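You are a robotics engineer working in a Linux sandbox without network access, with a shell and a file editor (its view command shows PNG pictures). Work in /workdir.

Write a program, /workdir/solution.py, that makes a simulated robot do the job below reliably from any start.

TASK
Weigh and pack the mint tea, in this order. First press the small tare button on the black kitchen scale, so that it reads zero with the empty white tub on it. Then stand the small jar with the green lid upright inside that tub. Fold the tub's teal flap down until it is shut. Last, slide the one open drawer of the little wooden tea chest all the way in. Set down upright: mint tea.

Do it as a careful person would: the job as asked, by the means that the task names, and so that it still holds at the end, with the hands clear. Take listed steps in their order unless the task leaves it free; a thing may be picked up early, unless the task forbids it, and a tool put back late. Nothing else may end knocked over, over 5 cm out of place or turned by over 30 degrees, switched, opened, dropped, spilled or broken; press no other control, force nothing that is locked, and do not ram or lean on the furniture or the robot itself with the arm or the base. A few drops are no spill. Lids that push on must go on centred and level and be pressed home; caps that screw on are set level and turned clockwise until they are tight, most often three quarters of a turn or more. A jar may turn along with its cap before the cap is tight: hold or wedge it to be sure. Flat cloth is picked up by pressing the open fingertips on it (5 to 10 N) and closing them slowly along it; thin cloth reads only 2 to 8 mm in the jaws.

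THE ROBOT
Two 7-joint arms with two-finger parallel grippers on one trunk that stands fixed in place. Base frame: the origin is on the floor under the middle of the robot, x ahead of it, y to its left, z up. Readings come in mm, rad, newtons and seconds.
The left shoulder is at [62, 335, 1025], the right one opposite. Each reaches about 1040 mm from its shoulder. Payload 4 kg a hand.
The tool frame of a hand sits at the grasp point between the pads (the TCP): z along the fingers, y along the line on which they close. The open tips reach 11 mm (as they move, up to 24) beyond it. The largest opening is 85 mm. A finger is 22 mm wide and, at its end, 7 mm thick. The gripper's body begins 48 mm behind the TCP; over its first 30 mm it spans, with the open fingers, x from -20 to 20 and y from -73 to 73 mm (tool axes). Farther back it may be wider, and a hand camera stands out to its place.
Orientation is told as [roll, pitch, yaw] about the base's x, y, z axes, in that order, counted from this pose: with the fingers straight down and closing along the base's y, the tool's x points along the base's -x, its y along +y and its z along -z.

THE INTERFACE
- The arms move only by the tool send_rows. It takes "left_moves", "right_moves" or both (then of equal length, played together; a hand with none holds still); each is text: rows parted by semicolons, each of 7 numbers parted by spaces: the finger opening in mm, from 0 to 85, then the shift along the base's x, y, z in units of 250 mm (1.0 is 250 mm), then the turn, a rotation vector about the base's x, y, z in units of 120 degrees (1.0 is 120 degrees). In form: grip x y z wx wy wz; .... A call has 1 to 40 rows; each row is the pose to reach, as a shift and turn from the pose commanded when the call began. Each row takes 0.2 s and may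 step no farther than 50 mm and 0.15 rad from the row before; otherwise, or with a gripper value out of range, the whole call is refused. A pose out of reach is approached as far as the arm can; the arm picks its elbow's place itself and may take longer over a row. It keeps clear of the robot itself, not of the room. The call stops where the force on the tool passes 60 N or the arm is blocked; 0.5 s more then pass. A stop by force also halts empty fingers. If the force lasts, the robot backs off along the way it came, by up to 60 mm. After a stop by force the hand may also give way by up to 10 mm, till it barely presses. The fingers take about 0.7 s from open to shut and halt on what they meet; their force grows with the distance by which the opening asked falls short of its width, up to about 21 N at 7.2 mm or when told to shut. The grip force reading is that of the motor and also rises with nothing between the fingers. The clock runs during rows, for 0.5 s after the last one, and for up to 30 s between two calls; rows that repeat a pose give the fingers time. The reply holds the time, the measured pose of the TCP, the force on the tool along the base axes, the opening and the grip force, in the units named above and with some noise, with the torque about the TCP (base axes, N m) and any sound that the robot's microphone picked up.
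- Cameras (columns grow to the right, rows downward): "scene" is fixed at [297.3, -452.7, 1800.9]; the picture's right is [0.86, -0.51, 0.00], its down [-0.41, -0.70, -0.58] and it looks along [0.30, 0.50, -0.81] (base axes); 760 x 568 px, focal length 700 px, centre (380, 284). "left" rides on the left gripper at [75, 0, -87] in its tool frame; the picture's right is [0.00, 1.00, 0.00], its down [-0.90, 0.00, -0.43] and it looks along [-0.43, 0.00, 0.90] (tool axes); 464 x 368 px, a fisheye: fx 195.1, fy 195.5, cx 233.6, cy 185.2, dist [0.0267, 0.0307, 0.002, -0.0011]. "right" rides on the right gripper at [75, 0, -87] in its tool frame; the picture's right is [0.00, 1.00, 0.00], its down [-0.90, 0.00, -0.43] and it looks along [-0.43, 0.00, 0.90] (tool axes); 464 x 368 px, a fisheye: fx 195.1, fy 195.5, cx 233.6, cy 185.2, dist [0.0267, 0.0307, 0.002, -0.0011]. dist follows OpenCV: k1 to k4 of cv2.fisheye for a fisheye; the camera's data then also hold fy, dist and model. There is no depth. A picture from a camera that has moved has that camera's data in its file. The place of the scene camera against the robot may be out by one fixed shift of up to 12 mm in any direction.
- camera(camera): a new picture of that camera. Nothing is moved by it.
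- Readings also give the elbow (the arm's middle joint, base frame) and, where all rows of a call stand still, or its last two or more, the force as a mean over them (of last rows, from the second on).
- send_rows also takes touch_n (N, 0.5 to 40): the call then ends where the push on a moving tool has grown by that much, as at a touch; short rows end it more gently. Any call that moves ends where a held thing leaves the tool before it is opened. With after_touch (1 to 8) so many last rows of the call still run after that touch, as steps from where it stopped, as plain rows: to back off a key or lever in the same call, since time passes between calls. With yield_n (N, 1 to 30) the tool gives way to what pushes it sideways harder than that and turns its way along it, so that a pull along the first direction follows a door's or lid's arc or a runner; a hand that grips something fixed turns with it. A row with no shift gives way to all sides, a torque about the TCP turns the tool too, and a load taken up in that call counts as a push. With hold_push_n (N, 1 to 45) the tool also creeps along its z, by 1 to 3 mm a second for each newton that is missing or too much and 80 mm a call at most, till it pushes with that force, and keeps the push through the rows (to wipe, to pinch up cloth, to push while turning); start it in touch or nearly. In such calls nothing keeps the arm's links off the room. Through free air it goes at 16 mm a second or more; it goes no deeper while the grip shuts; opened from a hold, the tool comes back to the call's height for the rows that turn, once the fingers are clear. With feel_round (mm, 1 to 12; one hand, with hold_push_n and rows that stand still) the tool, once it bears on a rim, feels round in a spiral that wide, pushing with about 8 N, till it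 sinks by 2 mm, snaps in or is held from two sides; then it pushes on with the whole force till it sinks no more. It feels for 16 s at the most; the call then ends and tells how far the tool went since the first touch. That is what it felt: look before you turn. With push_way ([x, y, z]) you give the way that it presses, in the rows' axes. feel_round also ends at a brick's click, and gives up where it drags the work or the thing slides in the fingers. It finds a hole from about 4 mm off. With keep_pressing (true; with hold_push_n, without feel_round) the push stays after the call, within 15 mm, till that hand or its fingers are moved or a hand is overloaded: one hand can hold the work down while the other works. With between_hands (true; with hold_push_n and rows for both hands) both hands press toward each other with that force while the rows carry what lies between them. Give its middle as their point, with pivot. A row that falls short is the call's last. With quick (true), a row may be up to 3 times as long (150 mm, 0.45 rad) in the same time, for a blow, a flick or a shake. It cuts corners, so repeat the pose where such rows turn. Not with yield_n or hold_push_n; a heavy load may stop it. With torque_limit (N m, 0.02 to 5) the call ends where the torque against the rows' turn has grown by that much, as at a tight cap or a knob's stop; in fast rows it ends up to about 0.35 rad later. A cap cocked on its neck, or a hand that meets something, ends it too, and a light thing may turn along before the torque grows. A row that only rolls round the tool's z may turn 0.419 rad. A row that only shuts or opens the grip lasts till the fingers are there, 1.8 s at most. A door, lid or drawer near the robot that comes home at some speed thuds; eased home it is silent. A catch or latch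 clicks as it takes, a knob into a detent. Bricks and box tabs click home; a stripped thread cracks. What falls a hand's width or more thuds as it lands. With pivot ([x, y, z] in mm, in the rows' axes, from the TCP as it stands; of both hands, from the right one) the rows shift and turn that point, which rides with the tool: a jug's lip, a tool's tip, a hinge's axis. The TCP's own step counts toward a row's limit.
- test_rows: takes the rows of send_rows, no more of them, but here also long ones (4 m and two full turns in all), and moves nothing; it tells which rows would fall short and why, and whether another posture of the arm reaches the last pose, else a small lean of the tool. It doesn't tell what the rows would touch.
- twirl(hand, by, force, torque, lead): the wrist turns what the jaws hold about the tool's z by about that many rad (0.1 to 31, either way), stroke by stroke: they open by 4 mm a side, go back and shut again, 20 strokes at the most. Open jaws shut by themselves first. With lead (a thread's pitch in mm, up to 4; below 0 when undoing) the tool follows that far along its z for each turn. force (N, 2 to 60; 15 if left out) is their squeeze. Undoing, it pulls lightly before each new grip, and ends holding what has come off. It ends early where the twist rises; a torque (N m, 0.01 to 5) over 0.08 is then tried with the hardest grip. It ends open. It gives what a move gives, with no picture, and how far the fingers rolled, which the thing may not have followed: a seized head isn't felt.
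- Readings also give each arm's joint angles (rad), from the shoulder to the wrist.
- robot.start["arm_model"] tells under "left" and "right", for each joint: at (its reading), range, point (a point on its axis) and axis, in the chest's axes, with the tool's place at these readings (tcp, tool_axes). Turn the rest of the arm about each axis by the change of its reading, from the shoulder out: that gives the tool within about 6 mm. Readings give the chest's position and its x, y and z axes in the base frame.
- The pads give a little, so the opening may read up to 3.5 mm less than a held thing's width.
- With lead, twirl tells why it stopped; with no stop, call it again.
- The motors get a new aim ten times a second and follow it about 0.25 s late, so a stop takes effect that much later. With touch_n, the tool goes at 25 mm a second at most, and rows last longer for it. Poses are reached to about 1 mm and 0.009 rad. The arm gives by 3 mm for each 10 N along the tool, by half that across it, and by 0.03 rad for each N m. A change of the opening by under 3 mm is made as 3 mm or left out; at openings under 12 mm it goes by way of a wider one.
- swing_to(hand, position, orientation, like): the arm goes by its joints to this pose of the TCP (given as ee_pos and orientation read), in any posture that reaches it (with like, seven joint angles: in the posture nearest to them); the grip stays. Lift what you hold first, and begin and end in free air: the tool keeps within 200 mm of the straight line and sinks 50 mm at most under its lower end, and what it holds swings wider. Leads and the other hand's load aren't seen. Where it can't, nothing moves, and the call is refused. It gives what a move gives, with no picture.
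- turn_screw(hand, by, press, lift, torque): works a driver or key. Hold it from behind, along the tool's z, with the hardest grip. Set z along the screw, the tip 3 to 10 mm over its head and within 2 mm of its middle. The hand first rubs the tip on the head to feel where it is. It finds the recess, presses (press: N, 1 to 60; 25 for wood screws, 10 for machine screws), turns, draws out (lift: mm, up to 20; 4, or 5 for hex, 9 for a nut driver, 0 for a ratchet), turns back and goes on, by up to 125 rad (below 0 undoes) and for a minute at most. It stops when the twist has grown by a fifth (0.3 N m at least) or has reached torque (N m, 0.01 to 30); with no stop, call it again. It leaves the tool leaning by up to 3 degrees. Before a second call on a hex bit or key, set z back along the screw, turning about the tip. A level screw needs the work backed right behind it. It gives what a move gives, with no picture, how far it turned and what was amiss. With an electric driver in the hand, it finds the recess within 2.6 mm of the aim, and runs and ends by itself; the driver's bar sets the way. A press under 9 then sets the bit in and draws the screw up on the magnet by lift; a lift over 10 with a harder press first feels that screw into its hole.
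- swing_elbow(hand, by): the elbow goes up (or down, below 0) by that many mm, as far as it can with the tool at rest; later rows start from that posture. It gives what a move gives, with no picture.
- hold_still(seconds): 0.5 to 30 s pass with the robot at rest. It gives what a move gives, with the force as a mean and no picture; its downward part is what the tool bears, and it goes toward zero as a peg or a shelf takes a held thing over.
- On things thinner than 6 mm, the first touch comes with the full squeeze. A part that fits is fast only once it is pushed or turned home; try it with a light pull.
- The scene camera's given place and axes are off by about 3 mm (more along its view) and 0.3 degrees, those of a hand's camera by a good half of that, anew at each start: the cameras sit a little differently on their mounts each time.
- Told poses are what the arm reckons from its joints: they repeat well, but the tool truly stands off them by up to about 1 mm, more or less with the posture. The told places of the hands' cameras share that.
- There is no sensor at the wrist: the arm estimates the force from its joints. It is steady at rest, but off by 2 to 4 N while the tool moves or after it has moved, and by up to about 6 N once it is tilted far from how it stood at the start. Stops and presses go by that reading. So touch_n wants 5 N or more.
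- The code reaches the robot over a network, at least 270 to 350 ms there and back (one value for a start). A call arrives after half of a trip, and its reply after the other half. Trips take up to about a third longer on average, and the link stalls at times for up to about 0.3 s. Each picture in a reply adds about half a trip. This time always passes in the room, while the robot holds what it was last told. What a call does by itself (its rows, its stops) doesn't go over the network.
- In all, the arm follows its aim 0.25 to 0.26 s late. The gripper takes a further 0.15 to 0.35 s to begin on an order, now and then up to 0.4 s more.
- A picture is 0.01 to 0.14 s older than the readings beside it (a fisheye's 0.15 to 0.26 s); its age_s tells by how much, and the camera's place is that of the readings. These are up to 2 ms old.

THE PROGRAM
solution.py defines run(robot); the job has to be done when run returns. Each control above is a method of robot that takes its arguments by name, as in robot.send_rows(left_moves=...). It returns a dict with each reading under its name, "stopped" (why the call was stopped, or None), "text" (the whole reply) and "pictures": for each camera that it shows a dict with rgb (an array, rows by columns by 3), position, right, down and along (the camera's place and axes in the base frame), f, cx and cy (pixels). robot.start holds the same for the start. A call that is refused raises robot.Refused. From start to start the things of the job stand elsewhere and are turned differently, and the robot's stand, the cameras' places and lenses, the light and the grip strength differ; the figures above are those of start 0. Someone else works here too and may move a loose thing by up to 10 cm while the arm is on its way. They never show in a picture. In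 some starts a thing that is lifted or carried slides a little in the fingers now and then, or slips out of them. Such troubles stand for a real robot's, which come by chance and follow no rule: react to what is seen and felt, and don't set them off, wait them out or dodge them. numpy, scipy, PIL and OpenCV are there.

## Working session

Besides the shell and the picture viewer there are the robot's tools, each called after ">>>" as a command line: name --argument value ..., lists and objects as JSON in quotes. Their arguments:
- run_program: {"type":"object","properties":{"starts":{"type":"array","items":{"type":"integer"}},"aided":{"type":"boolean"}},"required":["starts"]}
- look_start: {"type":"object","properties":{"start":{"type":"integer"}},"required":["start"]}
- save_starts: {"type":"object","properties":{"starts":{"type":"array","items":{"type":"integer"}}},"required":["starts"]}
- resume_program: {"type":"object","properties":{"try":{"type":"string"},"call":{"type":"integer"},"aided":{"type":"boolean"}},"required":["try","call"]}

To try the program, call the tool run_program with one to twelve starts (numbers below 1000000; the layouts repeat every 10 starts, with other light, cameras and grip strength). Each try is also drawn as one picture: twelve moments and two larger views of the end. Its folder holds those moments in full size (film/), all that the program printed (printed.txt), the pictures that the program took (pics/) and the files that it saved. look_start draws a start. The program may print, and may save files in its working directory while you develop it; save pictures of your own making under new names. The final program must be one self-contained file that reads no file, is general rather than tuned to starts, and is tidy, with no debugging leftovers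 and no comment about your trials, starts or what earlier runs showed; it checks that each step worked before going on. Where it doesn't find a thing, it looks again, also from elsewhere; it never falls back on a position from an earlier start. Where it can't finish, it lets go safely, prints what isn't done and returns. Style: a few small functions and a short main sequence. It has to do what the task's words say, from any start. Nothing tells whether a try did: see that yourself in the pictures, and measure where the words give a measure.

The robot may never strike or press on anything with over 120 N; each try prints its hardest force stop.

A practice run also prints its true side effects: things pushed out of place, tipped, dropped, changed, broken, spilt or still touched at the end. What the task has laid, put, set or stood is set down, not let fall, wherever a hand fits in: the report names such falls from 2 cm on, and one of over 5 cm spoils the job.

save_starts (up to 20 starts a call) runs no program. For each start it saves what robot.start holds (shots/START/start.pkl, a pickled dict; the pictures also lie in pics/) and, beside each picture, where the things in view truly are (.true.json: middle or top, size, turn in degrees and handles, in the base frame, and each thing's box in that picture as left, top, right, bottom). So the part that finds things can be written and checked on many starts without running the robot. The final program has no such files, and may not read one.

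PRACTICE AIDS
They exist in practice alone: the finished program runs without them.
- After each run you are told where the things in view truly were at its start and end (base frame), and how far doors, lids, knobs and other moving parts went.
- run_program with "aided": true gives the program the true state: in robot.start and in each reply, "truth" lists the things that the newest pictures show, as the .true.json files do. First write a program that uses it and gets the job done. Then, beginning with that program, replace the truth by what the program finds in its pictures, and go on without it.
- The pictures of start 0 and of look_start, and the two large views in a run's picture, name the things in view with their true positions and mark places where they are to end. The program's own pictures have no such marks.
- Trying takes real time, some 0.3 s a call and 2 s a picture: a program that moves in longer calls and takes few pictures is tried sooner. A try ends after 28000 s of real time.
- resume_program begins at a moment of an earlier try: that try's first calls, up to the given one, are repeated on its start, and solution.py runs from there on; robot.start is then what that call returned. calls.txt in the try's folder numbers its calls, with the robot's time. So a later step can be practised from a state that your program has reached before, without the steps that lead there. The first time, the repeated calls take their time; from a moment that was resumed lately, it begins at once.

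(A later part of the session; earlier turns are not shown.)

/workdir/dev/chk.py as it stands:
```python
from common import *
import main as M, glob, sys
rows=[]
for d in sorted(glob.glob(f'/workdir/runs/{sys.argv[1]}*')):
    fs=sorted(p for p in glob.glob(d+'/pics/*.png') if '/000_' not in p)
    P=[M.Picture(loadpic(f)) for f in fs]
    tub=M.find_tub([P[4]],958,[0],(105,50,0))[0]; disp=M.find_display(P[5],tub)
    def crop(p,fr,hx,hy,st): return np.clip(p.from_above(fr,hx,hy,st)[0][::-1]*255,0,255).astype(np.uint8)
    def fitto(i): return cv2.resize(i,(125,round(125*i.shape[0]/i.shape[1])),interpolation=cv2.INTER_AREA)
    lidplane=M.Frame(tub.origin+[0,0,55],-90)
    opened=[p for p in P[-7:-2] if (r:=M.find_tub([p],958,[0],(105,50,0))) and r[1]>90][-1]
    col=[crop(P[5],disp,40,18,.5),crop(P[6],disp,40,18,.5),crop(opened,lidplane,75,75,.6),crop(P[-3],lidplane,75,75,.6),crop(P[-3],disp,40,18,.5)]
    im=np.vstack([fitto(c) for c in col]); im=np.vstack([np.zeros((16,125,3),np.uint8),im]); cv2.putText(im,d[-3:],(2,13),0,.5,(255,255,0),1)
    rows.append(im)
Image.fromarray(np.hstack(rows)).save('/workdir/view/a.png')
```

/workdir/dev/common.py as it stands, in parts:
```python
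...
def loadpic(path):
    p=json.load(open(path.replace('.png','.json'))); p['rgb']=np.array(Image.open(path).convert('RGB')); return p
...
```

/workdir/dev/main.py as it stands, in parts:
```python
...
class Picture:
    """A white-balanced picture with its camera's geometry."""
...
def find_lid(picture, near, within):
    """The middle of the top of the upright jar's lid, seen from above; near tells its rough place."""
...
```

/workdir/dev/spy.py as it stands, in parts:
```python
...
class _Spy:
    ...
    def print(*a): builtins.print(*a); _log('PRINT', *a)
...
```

>>> run_program --starts '[630,631,632,633,634,635,636,637,638,639]'

```text
start 630: the program ran to its end; ended at 178 s after 68 calls; force stops 0; side effects: none; picture: runs/049_start630/film.png
truly, at the start (base frame, mm): kitchen scale tare button middle [489.0, -235.0, 959.0], slid to -0.0 (shut 0.0, open 2.0); mint tea jar middle [662.0, 151.0, 966.0], turned -62.0 degrees; dummy keeper tub top [593.0, -180.0, 961.0], turned 0.0 degrees; dummy keeper lid middle [593.0, -122.0, 1071.0], turned to 105.0 degrees (shut 0.0, open 105.0); mint tea drawer middle [846.0, 50.0, 972.0], slid to 115.0 (shut 0.0, open 115.0); dummy keeper tub middle [593.0, -180.0, 988.0], turned 0.0 degrees; kitchen scale middle [575.0, -180.0, 949.0], turned -90.0 degrees
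truly, at the end (base frame, mm): kitchen scale tare button middle [489.0, -235.0, 959.0], slid to -0.0 (shut 0.0, open 2.0); dummy keeper lid middle [593.0, -186.0, 1021.0], turned to -0.0 degrees (shut 0.0, open 105.0); mint tea drawer middle [961.0, 50.0, 972.0], slid to 0.0 (shut 0.0, open 115.0); dummy keeper tub middle [593.0, -180.0, 988.0], turned 0.0 degrees; kitchen scale middle [575.0, -180.0, 949.0], turned -90.0 degrees; mango baby food middle [716.0, 316.0, 995.0], turned -18.0 degrees
truly, parts that move: kitchen scale tare button slides from 0 (shut) to 2 (open) mm: -0 at the start, -0 to 1.5 on the way, -0 at the end; dummy keeper lid turns from 0 (shut) to 105 (open) degrees: 105 at the start, -0 to 105 on the way, -0 at the end; mint tea drawer slides from 0 (shut) to 115 (open) mm: 115 at the start, -0 to 115 on the way, 0 at the end; baby jar carousel turns from 0 (shut) to 360 (open) degrees: -0 at the start, -0 to -0 on the way, -0 at the end; fennel tea drawer slides from 0 (shut) to 115 (open) mm: 0 at the start, 0 to 0 on the way, 0 at the end; rooibos tea drawer slides from 0 (shut) to 115 (open) mm: 0 at the start, 0 to 0 on the way, 0 at the end; berry tea drawer slides from 0 (shut) to 115 (open) mm: 0 at the start, 0 to 0 on the way, 0 at the end; vegetable top drawer slides from 0 (shut) to 420 (open) mm: 0 at the start, 0 to 0 on the way, 0 at the end
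All done.

start 631: the program ran to its end; ended at 191 s after 65 calls; force stops 0; side effects: none; picture: runs/049_start631/film.png
truly, at the start (base frame, mm): kitchen scale tare button middle [594.0, -127.0, 959.0], slid to -0.0 (shut 0.0, open 2.0); mint tea jar middle [766.0, 144.0, 966.0], turned 147.0 degrees; dummy keeper tub top [698.0, -72.0, 961.0], turned 0.0 degrees; dummy keeper lid middle [698.0, -14.0, 1071.0], turned to 105.0 degrees (shut 0.0, open 105.0); mint tea drawer middle [846.0, 50.0, 972.0], slid to 115.0 (shut 0.0, open 115.0)
truly, at the end (base frame, mm): kitchen scale tare button middle [594.0, -127.0, 959.0], slid to -0.0 (shut 0.0, open 2.0); dummy keeper lid middle [699.0, -77.0, 1021.0], turned to -0.0 degrees (shut 0.0, open 105.0); mint tea drawer middle [961.0, 50.0, 972.0], slid to 0.0 (shut 0.0, open 115.0); mango baby food middle [716.0, 316.0, 995.0], turned -18.0 degrees
truly, parts that move: kitchen scale tare button slides from 0 (shut) to 2 (open) mm: -0 at the start, -0 to 0.9 on the way, -0 at the end; dummy keeper lid turns from 0 (shut) to 105 (open) degrees: 105 at the start, -0 to 105 on the way, -0 at the end; mint tea drawer slides from 0 (shut) to 115 (open) mm: 115 at the start, -0 to 115 on the way, 0 at the end; baby jar carousel turns from 0 (shut) to 360 (open) degrees: -0 at the start, -0 to -0 on the way, -0 at the end; berry tea drawer slides from 0 (shut) to 115 (open) mm: 0 at the start, 0 to 0 on the way, 0 at the end; fennel tea drawer slides from 0 (shut) to 115 (open) mm: 0 at the start, 0 to 0 on the way, 0 at the end; camomile tea drawer slides from 0 (shut) to 115 (open) mm: 0 at the start, 0 to 0 on the way, 0 at the end; alarm battery flap turns from 0 (shut) to 150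 (open) degrees: 0 at the start, 0 to 0 on the way, 0 at the end
All done.

start 632: the program ran to its end; ended at 207 s after 73 calls; force stops 0; side effects: none; picture: runs/049_start632/film.png
truly, at the start (base frame, mm): kitchen scale tare button middle [644.0, -9.0, 959.0], slid to -0.0 (shut 0.0, open 2.0); mint tea jar middle [571.0, 374.0, 966.0], turned 58.0 degrees; dummy keeper lid middle [748.0, 104.0, 1071.0], turned to 105.0 degrees (shut 0.0, open 105.0); mint tea drawer middle [896.0, 150.0, 972.0], slid to 115.0 (shut 0.0, open 115.0)
truly, at the end (base frame, mm): kitchen scale tare button middle [644.0, -9.0, 959.0], slid to -0.0 (shut 0.0, open 2.0); dummy keeper tub top [748.0, 46.0, 961.0], turned 0.0 degrees; dummy keeper lid middle [748.0, 40.0, 1021.0], turned to -0.0 degrees (shut 0.0, open 105.0); mint tea drawer middle [1011.0, 150.0, 972.0], slid to 0.0 (shut 0.0, open 115.0)
truly, parts that move: kitchen scale tare button slides from 0 (shut) to 2 (open) mm: -0 at the start, -0 to 0.8 on the way, -0 at the end; dummy keeper lid turns from 0 (shut) to 105 (open) degrees: 105 at the start, -0 to 105 on the way, -0 at the end; mint tea drawer slides from 0 (shut) to 115 (open) mm: 115 at the start, -0 to 115 on the way, 0 at the end; baby jar carousel turns from 0 (shut) to 360 (open) degrees: -0 at the start, -0 to -0 on the way, -0 at the end; berry tea drawer slides from 0 (shut) to 115 (open) mm: 0 at the start, 0 to 0 on the way, 0 at the end; fennel tea drawer slides from 0 (shut) to 115 (open) mm: 0 at the start, 0 to 0 on the way, 0 at the end; camomile tea drawer slides from 0 (shut) to 115 (open) mm: 0 at the start, 0 to 0 on the way, 0 at the end; alarm battery flap turns from 0 (shut) to 150 (open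) degrees: 0 at the start, 0 to 0 on the way, 0 at the end
All done.

start 633: the program ran to its end; ended at 178 s after 68 calls; force stops 0; side effects: none; picture: runs/049_start633/film.png
truly, at the start (base frame, mm): kitchen scale tare button middle [538.0, -185.0, 959.0], slid to -0.0 (shut 0.0, open 2.0); mint tea jar middle [767.0, 3.0, 966.0], turned 67.0 degrees; dummy keeper tub top [642.0, -130.0, 961.0], turned 0.0 degrees; dummy keeper lid middle [642.0, -72.0, 1071.0], turned to 105.0 degrees (shut 0.0, open 105.0); mint tea drawer middle [846.0, 100.0, 972.0], slid to 115.0 (shut 0.0, open 115.0); dummy keeper tub middle [642.0, -130.0, 988.0], turned 0.0 degrees; kitchen scale middle [624.0, -130.0, 949.0], turned -90.0 degrees
truly, at the end (base frame, mm): kitchen scale tare button middle [538.0, -185.0, 959.0], slid to -0.0 (shut 0.0, open 2.0); dummy keeper lid middle [642.0, -136.0, 1021.0], turned to -0.0 degrees (shut 0.0, open 105.0); mint tea drawer middle [961.0, 100.0, 972.0], slid to 0.0 (shut 0.0, open 115.0); dummy keeper tub middle [642.0, -130.0, 988.0], turned 0.0 degrees; kitchen scale middle [624.0, -130.0, 949.0], turned -90.0 degrees; mango baby food middle [716.0, 366.0, 995.0], turned -18.0 degrees; baby jar carousel middle [740.0, 440.0, 969.0], turned to -0.0 degrees (shut 0.0, open 360.0)
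truly, parts that move: kitchen scale tare button slides from 0 (shut) to 2 (open) mm: -0 at the start, -0 to 1.5 on the way, -0 at the end; dummy keeper lid turns from 0 (shut) to 105 (open) degrees: 105 at the start, -0 to 105 on the way, -0 at the end; mint tea drawer slides from 0 (shut) to 115 (open) mm: 115 at the start, -0 to 115 on the way, 0 at the end; baby jar carousel turns from 0 (shut) to 360 (open) degrees: -0 at the start, -0 to -0 on the way, -0 at the end; berry tea drawer slides from 0 (shut) to 115 (open) mm: 0 at the start, 0 to 0 on the way, 0 at the end; fennel tea drawer slides from 0 (shut) to 115 (open) mm: 0 at the start, 0 to 0 on the way, 0 at the end; camomile tea drawer slides from 0 (shut) to 115 (open) mm: 0 at the start, 0 to 0 on the way, 0 at the end; alarm battery flap turns from 0 (shut) to 150 (open) degrees: 0 at the start, 0 to 0 on the way, 0 at the end
All done.

start 634: the program ran to its end; ended at 179 s after 67 calls; force stops 0; side effects: none; picture: runs/049_start634/film.png
truly, at the start (base frame, mm): kitchen scale tare button middle [594.0, -225.0, 959.0], slid to -0.0 (shut 0.0, open 2.0); mint tea jar middle [767.0, 48.0, 966.0], turned 138.0 degrees; dummy keeper tub top [698.0, -170.0, 961.0], turned 0.0 degrees; dummy keeper lid middle [698.0, -112.0, 1071.0], turned to 105.0 degrees (shut 0.0, open 105.0); mint tea drawer middle [846.0, 100.0, 972.0], slid to 115.0 (shut 0.0, open 115.0)
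truly, at the end (base frame, mm): kitchen scale tare button middle [594.0, -225.0, 959.0], slid to -0.0 (shut 0.0, open 2.0); dummy keeper tub top [697.0, -170.0, 961.0], turned 0.0 degrees; dummy keeper lid middle [697.0, -176.0, 1021.0], turned to -0.0 degrees (shut 0.0, open 105.0); mint tea drawer middle [961.0, 100.0, 972.0], slid to 0.0 (shut 0.0, open 115.0); mango baby food middle [716.0, 366.0, 995.0], turned -18.0 degrees; dummy keeper tub middle [697.0, -170.0, 988.0], turned 0.0 degrees; kitchen scale middle [680.0, -170.0, 949.0], turned -90.0 degrees; baby jar carousel middle [740.0, 440.0, 969.0], turned to -0.0 degrees (shut 0.0, open 360.0)
truly, parts that move: kitchen scale tare button slides from 0 (shut) to 2 (open) mm: -0 at the start, -0 to 1.5 on the way, -0 at the end; dummy keeper lid turns from 0 (shut) to 105 (open) degrees: 105 at the start, -0 to 105 on the way, -0 at the end; mint tea drawer slides from 0 (shut) to 115 (open) mm: 115 at the start, -0 to 115 on the way, 0 at the end; baby jar carousel turns from 0 (shut) to 360 (open) degrees: -0 at the start, -0 to -0 on the way, -0 at the end; alarm battery flap turns from 0 (shut) to 150 (open) degrees: 0 at the start, 0 to 0 on the way, 0 at the end; berry tea drawer slides from 0 (shut) to 115 (open) mm: 0 at the start, 0 to 0 on the way, 0 at the end; camomile tea drawer slides from 0 (shut) to 115 (open) mm: 0 at the start, 0 to 0 on the way, 0 at the end; fennel tea drawer slides from 0 (shut) to 115 (open) mm: 0 at the start, 0 to 0 on the way, 0 at the end
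All done.

start 635: the program ran to its end; ended at 196 s after 74 calls; force stops 0; side effects: none; picture: runs/049_start635/film.png
truly, at the start (base frame, mm): kitchen scale tare button middle [627.0, -185.0, 959.0], slid to -0.0 (shut 0.0, open 2.0); mint tea jar middle [544.0, -51.0, 966.0], turned -158.0 degrees; dummy keeper lid middle [731.0, -72.0, 1071.0], turned to 105.0 degrees (shut 0.0, open 105.0); mint tea drawer middle [846.0, 100.0, 972.0], slid to 115.0 (shut 0.0, open 115.0)
truly, at the end (base frame, mm): kitchen scale tare button middle [627.0, -185.0, 959.0], slid to -0.0 (shut 0.0, open 2.0); mint tea jar middle [730.0, -130.0, 988.0], turned -82.0 degrees; dummy keeper tub top [731.0, -130.0, 961.0], turned 0.0 degrees; dummy keeper lid middle [731.0, -136.0, 1021.0], turned to -0.0 degrees (shut 0.0, open 105.0); mint tea drawer middle [961.0, 100.0, 972.0], slid to 0.0 (shut 0.0, open 115.0); mango baby food middle [716.0, 366.0, 995.0], turned -18.0 degrees; baby jar carousel middle [740.0, 440.0, 969.0], turned to -0.0 degrees (shut 0.0, open 360.0)
truly, parts that move: kitchen scale tare button slides from 0 (shut) to 2 (open) mm: -0 at the start, -0 to 1.3 on the way, -0 at the end; dummy keeper lid turns from 0 (shut) to 105 (open) degrees: 105 at the start, -0 to 105 on the way, -0 at the end; mint tea drawer slides from 0 (shut) to 115 (open) mm: 115 at the start, -0 to 115 on the way, 0 at the end; baby jar carousel turns from 0 (shut) to 360 (open) degrees: -0 at the start, -0 to -0 on the way, -0 at the end; berry tea drawer slides from 0 (shut) to 115 (open) mm: 0 at the start, 0 to 0 on the way, 0 at the end; alarm battery flap turns from 0 (shut) to 150 (open) degrees: 0 at the start, 0 to 0 on the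 way, 0 at the end; alarm test button slides from 0 (shut) to 3 (open) mm: -0 at the start, -0 to -0 on the way, -0 at the end; camomile tea drawer slides from 0 (shut) to 115 (open) mm: 0 at the start, 0 to 0 on the way, 0 at the end
pack_jar: the jar is not where it was
All done.

start 636: the program ran to its end; ended at 199 s after 75 calls; force stops 0; side effects: none; picture: runs/049_start636/film.png
truly, at the start (base frame, mm): kitchen scale tare button middle [697.0, -235.0, 959.0], slid to -0.0 (shut 0.0, open 2.0); mint tea jar middle [566.0, 130.0, 966.0], turned 97.0 degrees; dummy keeper tub top [801.0, -180.0, 961.0], turned 0.0 degrees; dummy keeper lid middle [801.0, -122.0, 1071.0], turned to 105.0 degrees (shut 0.0, open 105.0); mint tea drawer middle [846.0, 50.0, 972.0], slid to 115.0 (shut 0.0, open 115.0)
truly, at the end (base frame, mm): kitchen scale tare button middle [697.0, -235.0, 959.0], slid to -0.0 (shut 0.0, open 2.0); mint tea jar middle [799.0, -181.0, 988.0], turned 158.0 degrees; dummy keeper tub top [801.0, -180.0, 961.0], turned 0.0 degrees; dummy keeper lid middle [801.0, -186.0, 1021.0], turned to -0.0 degrees (shut 0.0, open 105.0); mint tea drawer middle [961.0, 50.0, 972.0], slid to 0.0 (shut 0.0, open 115.0); mango baby food middle [716.0, 316.0, 995.0], turned -18.0 degrees; baby jar carousel middle [740.0, 390.0, 969.0], turned to -0.0 degrees (shut 0.0, open 360.0)
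truly, parts that move: kitchen scale tare button slides from 0 (shut) to 2 (open) mm: -0 at the start, -0 to 0.8 on the way, -0 at the end; dummy keeper lid turns from 0 (shut) to 105 (open) degrees: 105 at the start, -0 to 105 on the way, -0 at the end; mint tea drawer slides from 0 (shut) to 115 (open) mm: 115 at the start, -0 to 115 on the way, 0 at the end; baby jar carousel turns from 0 (shut) to 360 (open) degrees: -0 at the start, -0 to -0 on the way, -0 at the end; alarm battery flap turns from 0 (shut) to 150 (open) degrees: 0 at the start, 0 to 0 on the way, 0 at the end; berry tea drawer slides from 0 (shut) to 115 (open) mm: 0 at the start, 0 to 0 on the way, 0 at the end; camomile tea drawer slides from 0 (shut) to 115 (open) mm: 0 at the start, 0 to 0 on the way, 0 at the end; fennel tea drawer slides from 0 (shut) to 115 (open) mm: 0 at the start, 0 to 0 on the way, 0 at the end
pack_jar: the jar is not where it was
All done.

start 637: the program ran to its end; ended at 178 s after 68 calls; force stops 0; side effects: none; picture: runs/049_start637/film.png
truly, at the start (base frame, mm): kitchen scale tare button middle [511.0, -185.0, 959.0], slid to -0.0 (shut 0.0, open 2.0); mint tea jar middle [714.0, 127.0, 966.0], turned -178.0 degrees; dummy keeper tub top [615.0, -130.0, 961.0], turned 0.0 degrees; dummy keeper lid middle [615.0, -72.0, 1071.0], turned to 105.0 degrees (shut 0.0, open 105.0); mint tea drawer middle [846.0, 100.0, 972.0], slid to 115.0 (shut 0.0, open 115.0); dummy keeper tub middle [615.0, -130.0, 988.0], turned 0.0 degrees; kitchen scale middle [597.0, -130.0, 949.0], turned -90.0 degrees
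truly, at the end (base frame, mm): kitchen scale tare button middle [511.0, -185.0, 959.0], slid to -0.0 (shut 0.0, open 2.0); dummy keeper lid middle [615.0, -136.0, 1021.0], turned to -0.0 degrees (shut 0.0, open 105.0); mint tea drawer middle [961.0, 100.0, 972.0], slid to 0.0 (shut 0.0, open 115.0); dummy keeper tub middle [615.0, -130.0, 988.0], turned 0.0 degrees; kitchen scale middle [597.0, -130.0, 949.0], turned -90.0 degrees; mango baby food middle [716.0, 366.0, 995.0], turned -18.0 degrees; baby jar carousel middle [740.0, 440.0, 969.0], turned to -0.0 degrees (shut 0.0, open 360.0)
truly, parts that move: kitchen scale tare button slides from 0 (shut) to 2 (open) mm: -0 at the start, -0 to 1.4 on the way, -0 at the end; dummy keeper lid turns from 0 (shut) to 105 (open) degrees: 105 at the start, -0 to 105 on the way, -0 at the end; mint tea drawer slides from 0 (shut) to 115 (open) mm: 115 at the start, -0 to 115 on the way, 0 at the end; baby jar carousel turns from 0 (shut) to 360 (open) degrees: -0 at the start, -0 to -0 on the way, -0 at the end; fennel tea drawer slides from 0 (shut) to 115 (open) mm: 0 at the start, 0 to 0 on the way, 0 at the end; berry tea drawer slides from 0 (shut) to 115 (open) mm: 0 at the start, 0 to 0 on the way, 0 at the end; rooibos tea drawer slides from 0 (shut) to 115 (open) mm: 0 at the start, 0 to 0 on the way, 0 at the end; breakfast tea drawer slides from 0 (shut) to 115 (open) mm: 0 at the start, 0 to 0 on the way, 0 at the end
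All done.

start 638: the program ran to its end; ended at 181 s after 70 calls; force stops 0; side effects: none; picture: runs/049_start638/film.png
truly, at the start (base frame, mm): kitchen scale tare button middle [512.0, -185.0, 959.0], slid to -0.0 (shut 0.0, open 2.0); mint tea jar middle [521.0, 224.0, 966.0], turned -102.0 degrees; dummy keeper tub top [616.0, -130.0, 961.0], turned 0.0 degrees; dummy keeper lid middle [616.0, -72.0, 1071.0], turned to 105.0 degrees (shut 0.0, open 105.0); mint tea drawer middle [846.0, 100.0, 972.0], slid to 115.0 (shut 0.0, open 115.0); dummy keeper tub middle [616.0, -130.0, 988.0], turned 0.0 degrees; kitchen scale middle [598.0, -130.0, 949.0], turned -90.0 degrees
truly, at the end (base frame, mm): kitchen scale tare button middle [512.0, -185.0, 959.0], slid to -0.0 (shut 0.0, open 2.0); dummy keeper lid middle [616.0, -136.0, 1021.0], turned to -0.0 degrees (shut 0.0, open 105.0); mint tea drawer middle [961.0, 100.0, 972.0], slid to 0.0 (shut 0.0, open 115.0); dummy keeper tub middle [616.0, -130.0, 988.0], turned 0.0 degrees; kitchen scale middle [598.0, -130.0, 949.0], turned -90.0 degrees; mango baby food middle [716.0, 366.0, 995.0], turned -18.0 degrees; baby jar carousel middle [740.0, 440.0, 969.0], turned to -0.0 degrees (shut 0.0, open 360.0)
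truly, parts that move: kitchen scale tare button slides from 0 (shut) to 2 (open) mm: -0 at the start, -0 to 1.1 on the way, -0 at the end; dummy keeper lid turns from 0 (shut) to 105 (open) degrees: 105 at the start, -0 to 105 on the way, -0 at the end; mint tea drawer slides from 0 (shut) to 115 (open) mm: 115 at the start, -0 to 115 on the way, 0 at the end; baby jar carousel turns from 0 (shut) to 360 (open) degrees: -0 at the start, -0 to -0 on the way, -0 at the end; vegetable top drawer slides from 0 (shut) to 420 (open) mm: 0 at the start, 0 to 0 on the way, 0 at the end; rooibos tea drawer slides from 0 (shut) to 115 (open) mm: 0 at the start, 0 to 0 on the way, 0 at the end; breakfast tea drawer slides from 0 (shut) to 115 (open) mm: 0 at the start, 0 to 0 on the way, 0 at the end; berry tea drawer slides from 0 (shut) to 115 (open) mm: 0 at the start, 0 to 0 on the way, 0 at the end
All done.

start 639: the program ran to its end; ended at 178 s after 67 calls; force stops 0; side effects: none; picture: runs/049_start639/film.png
truly, at the start (base frame, mm): kitchen scale tare button middle [644.0, -162.0, 959.0], slid to -0.0 (shut 0.0, open 2.0); mint tea jar middle [561.0, 119.0, 966.0], turned 89.0 degrees; dummy keeper tub top [748.0, -107.0, 961.0], turned 0.0 degrees; dummy keeper lid middle [748.0, -49.0, 1071.0], turned to 105.0 degrees (shut 0.0, open 105.0); mint tea drawer middle [896.0, 50.0, 972.0], slid to 115.0 (shut 0.0, open 115.0)
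truly, at the end (base frame, mm): kitchen scale tare button middle [644.0, -162.0, 959.0], slid to -0.0 (shut 0.0, open 2.0); dummy keeper lid middle [749.0, -114.0, 1021.0], turned to -0.0 degrees (shut 0.0, open 105.0); mint tea drawer middle [1011.0, 50.0, 972.0], slid to 0.0 (shut 0.0, open 115.0)
truly, parts that move: kitchen scale tare button slides from 0 (shut) to 2 (open) mm: -0 at the start, -0 to 1.4 on the way, -0 at the end; dummy keeper lid turns from 0 (shut) to 105 (open) degrees: 105 at the start, -0 to 105 on the way, -0 at the end; mint tea drawer slides from 0 (shut) to 115 (open) mm: 115 at the start, -0 to 115 on the way, 0 at the end; baby jar carousel turns from 0 (shut) to 360 (open) degrees: -0 at the start, -0 to -0 on the way, -0 at the end; berry tea drawer slides from 0 (shut) to 115 (open) mm: 0 at the start, 0 to 0 on the way, 0 at the end; fennel tea drawer slides from 0 (shut) to 115 (open) mm: 0 at the start, 0 to 0 on the way, 0 at the end; camomile tea drawer slides from 0 (shut) to 115 (open) mm: 0 at the start, 0 to 0 on the way, 0 at the end; alarm battery flap turns from 0 (shut) to 150 (open) degrees: 0 at the start, 0 to 0 on the way, 0 at the end
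All done.
```

```bash
cd /workdir/dev; python chk.py 049; cmp ../solution.py ../runs/049_start630/solution.py && echo "solution.py is the tried file"; python - <<'E'
from common import *
import main as M, glob
for s,near in ((635,[544,-51,992.]),(636,[566,130,992.])):
    fs=sorted(p for p in glob.glob(f'/workdir/runs/049_start{s}/pics/*.png') if '/000_' not in p)
    print(s,[None if (r:=M.find_lid(M.Picture(loadpic(f)),np.array(near),160)) is None else r[:2].round().tolist() for f in fs[8:13]])
E
```

```text
solution.py is the tried file
635 [[545.0, -51.0], [560.0, -2.0], None, [566.0, 16.0], [566.0, 18.0]]
636 [[565.0, 128.0], None, [516.0, 186.0], [521.0, 183.0], [521.0, 183.0]]
```

View /workdir/view/a.png

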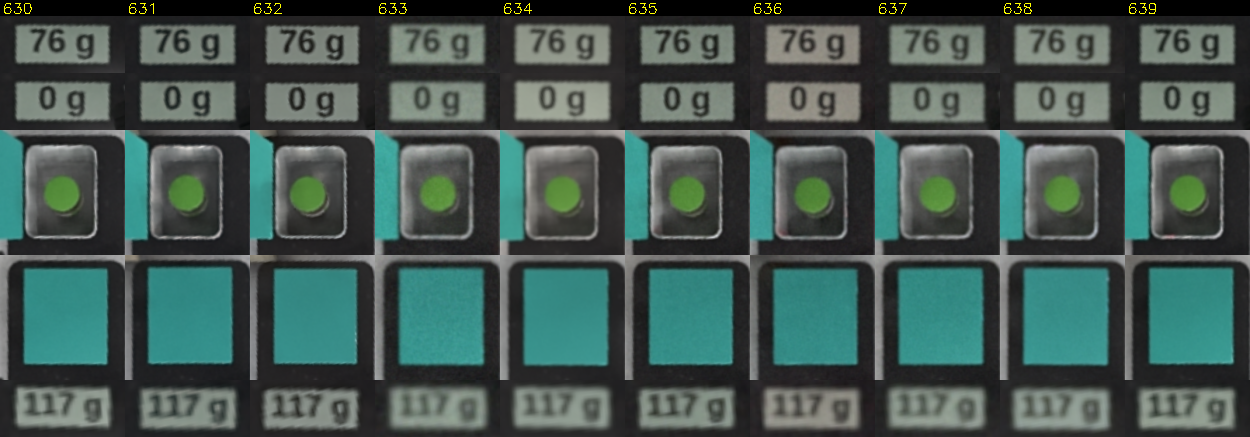

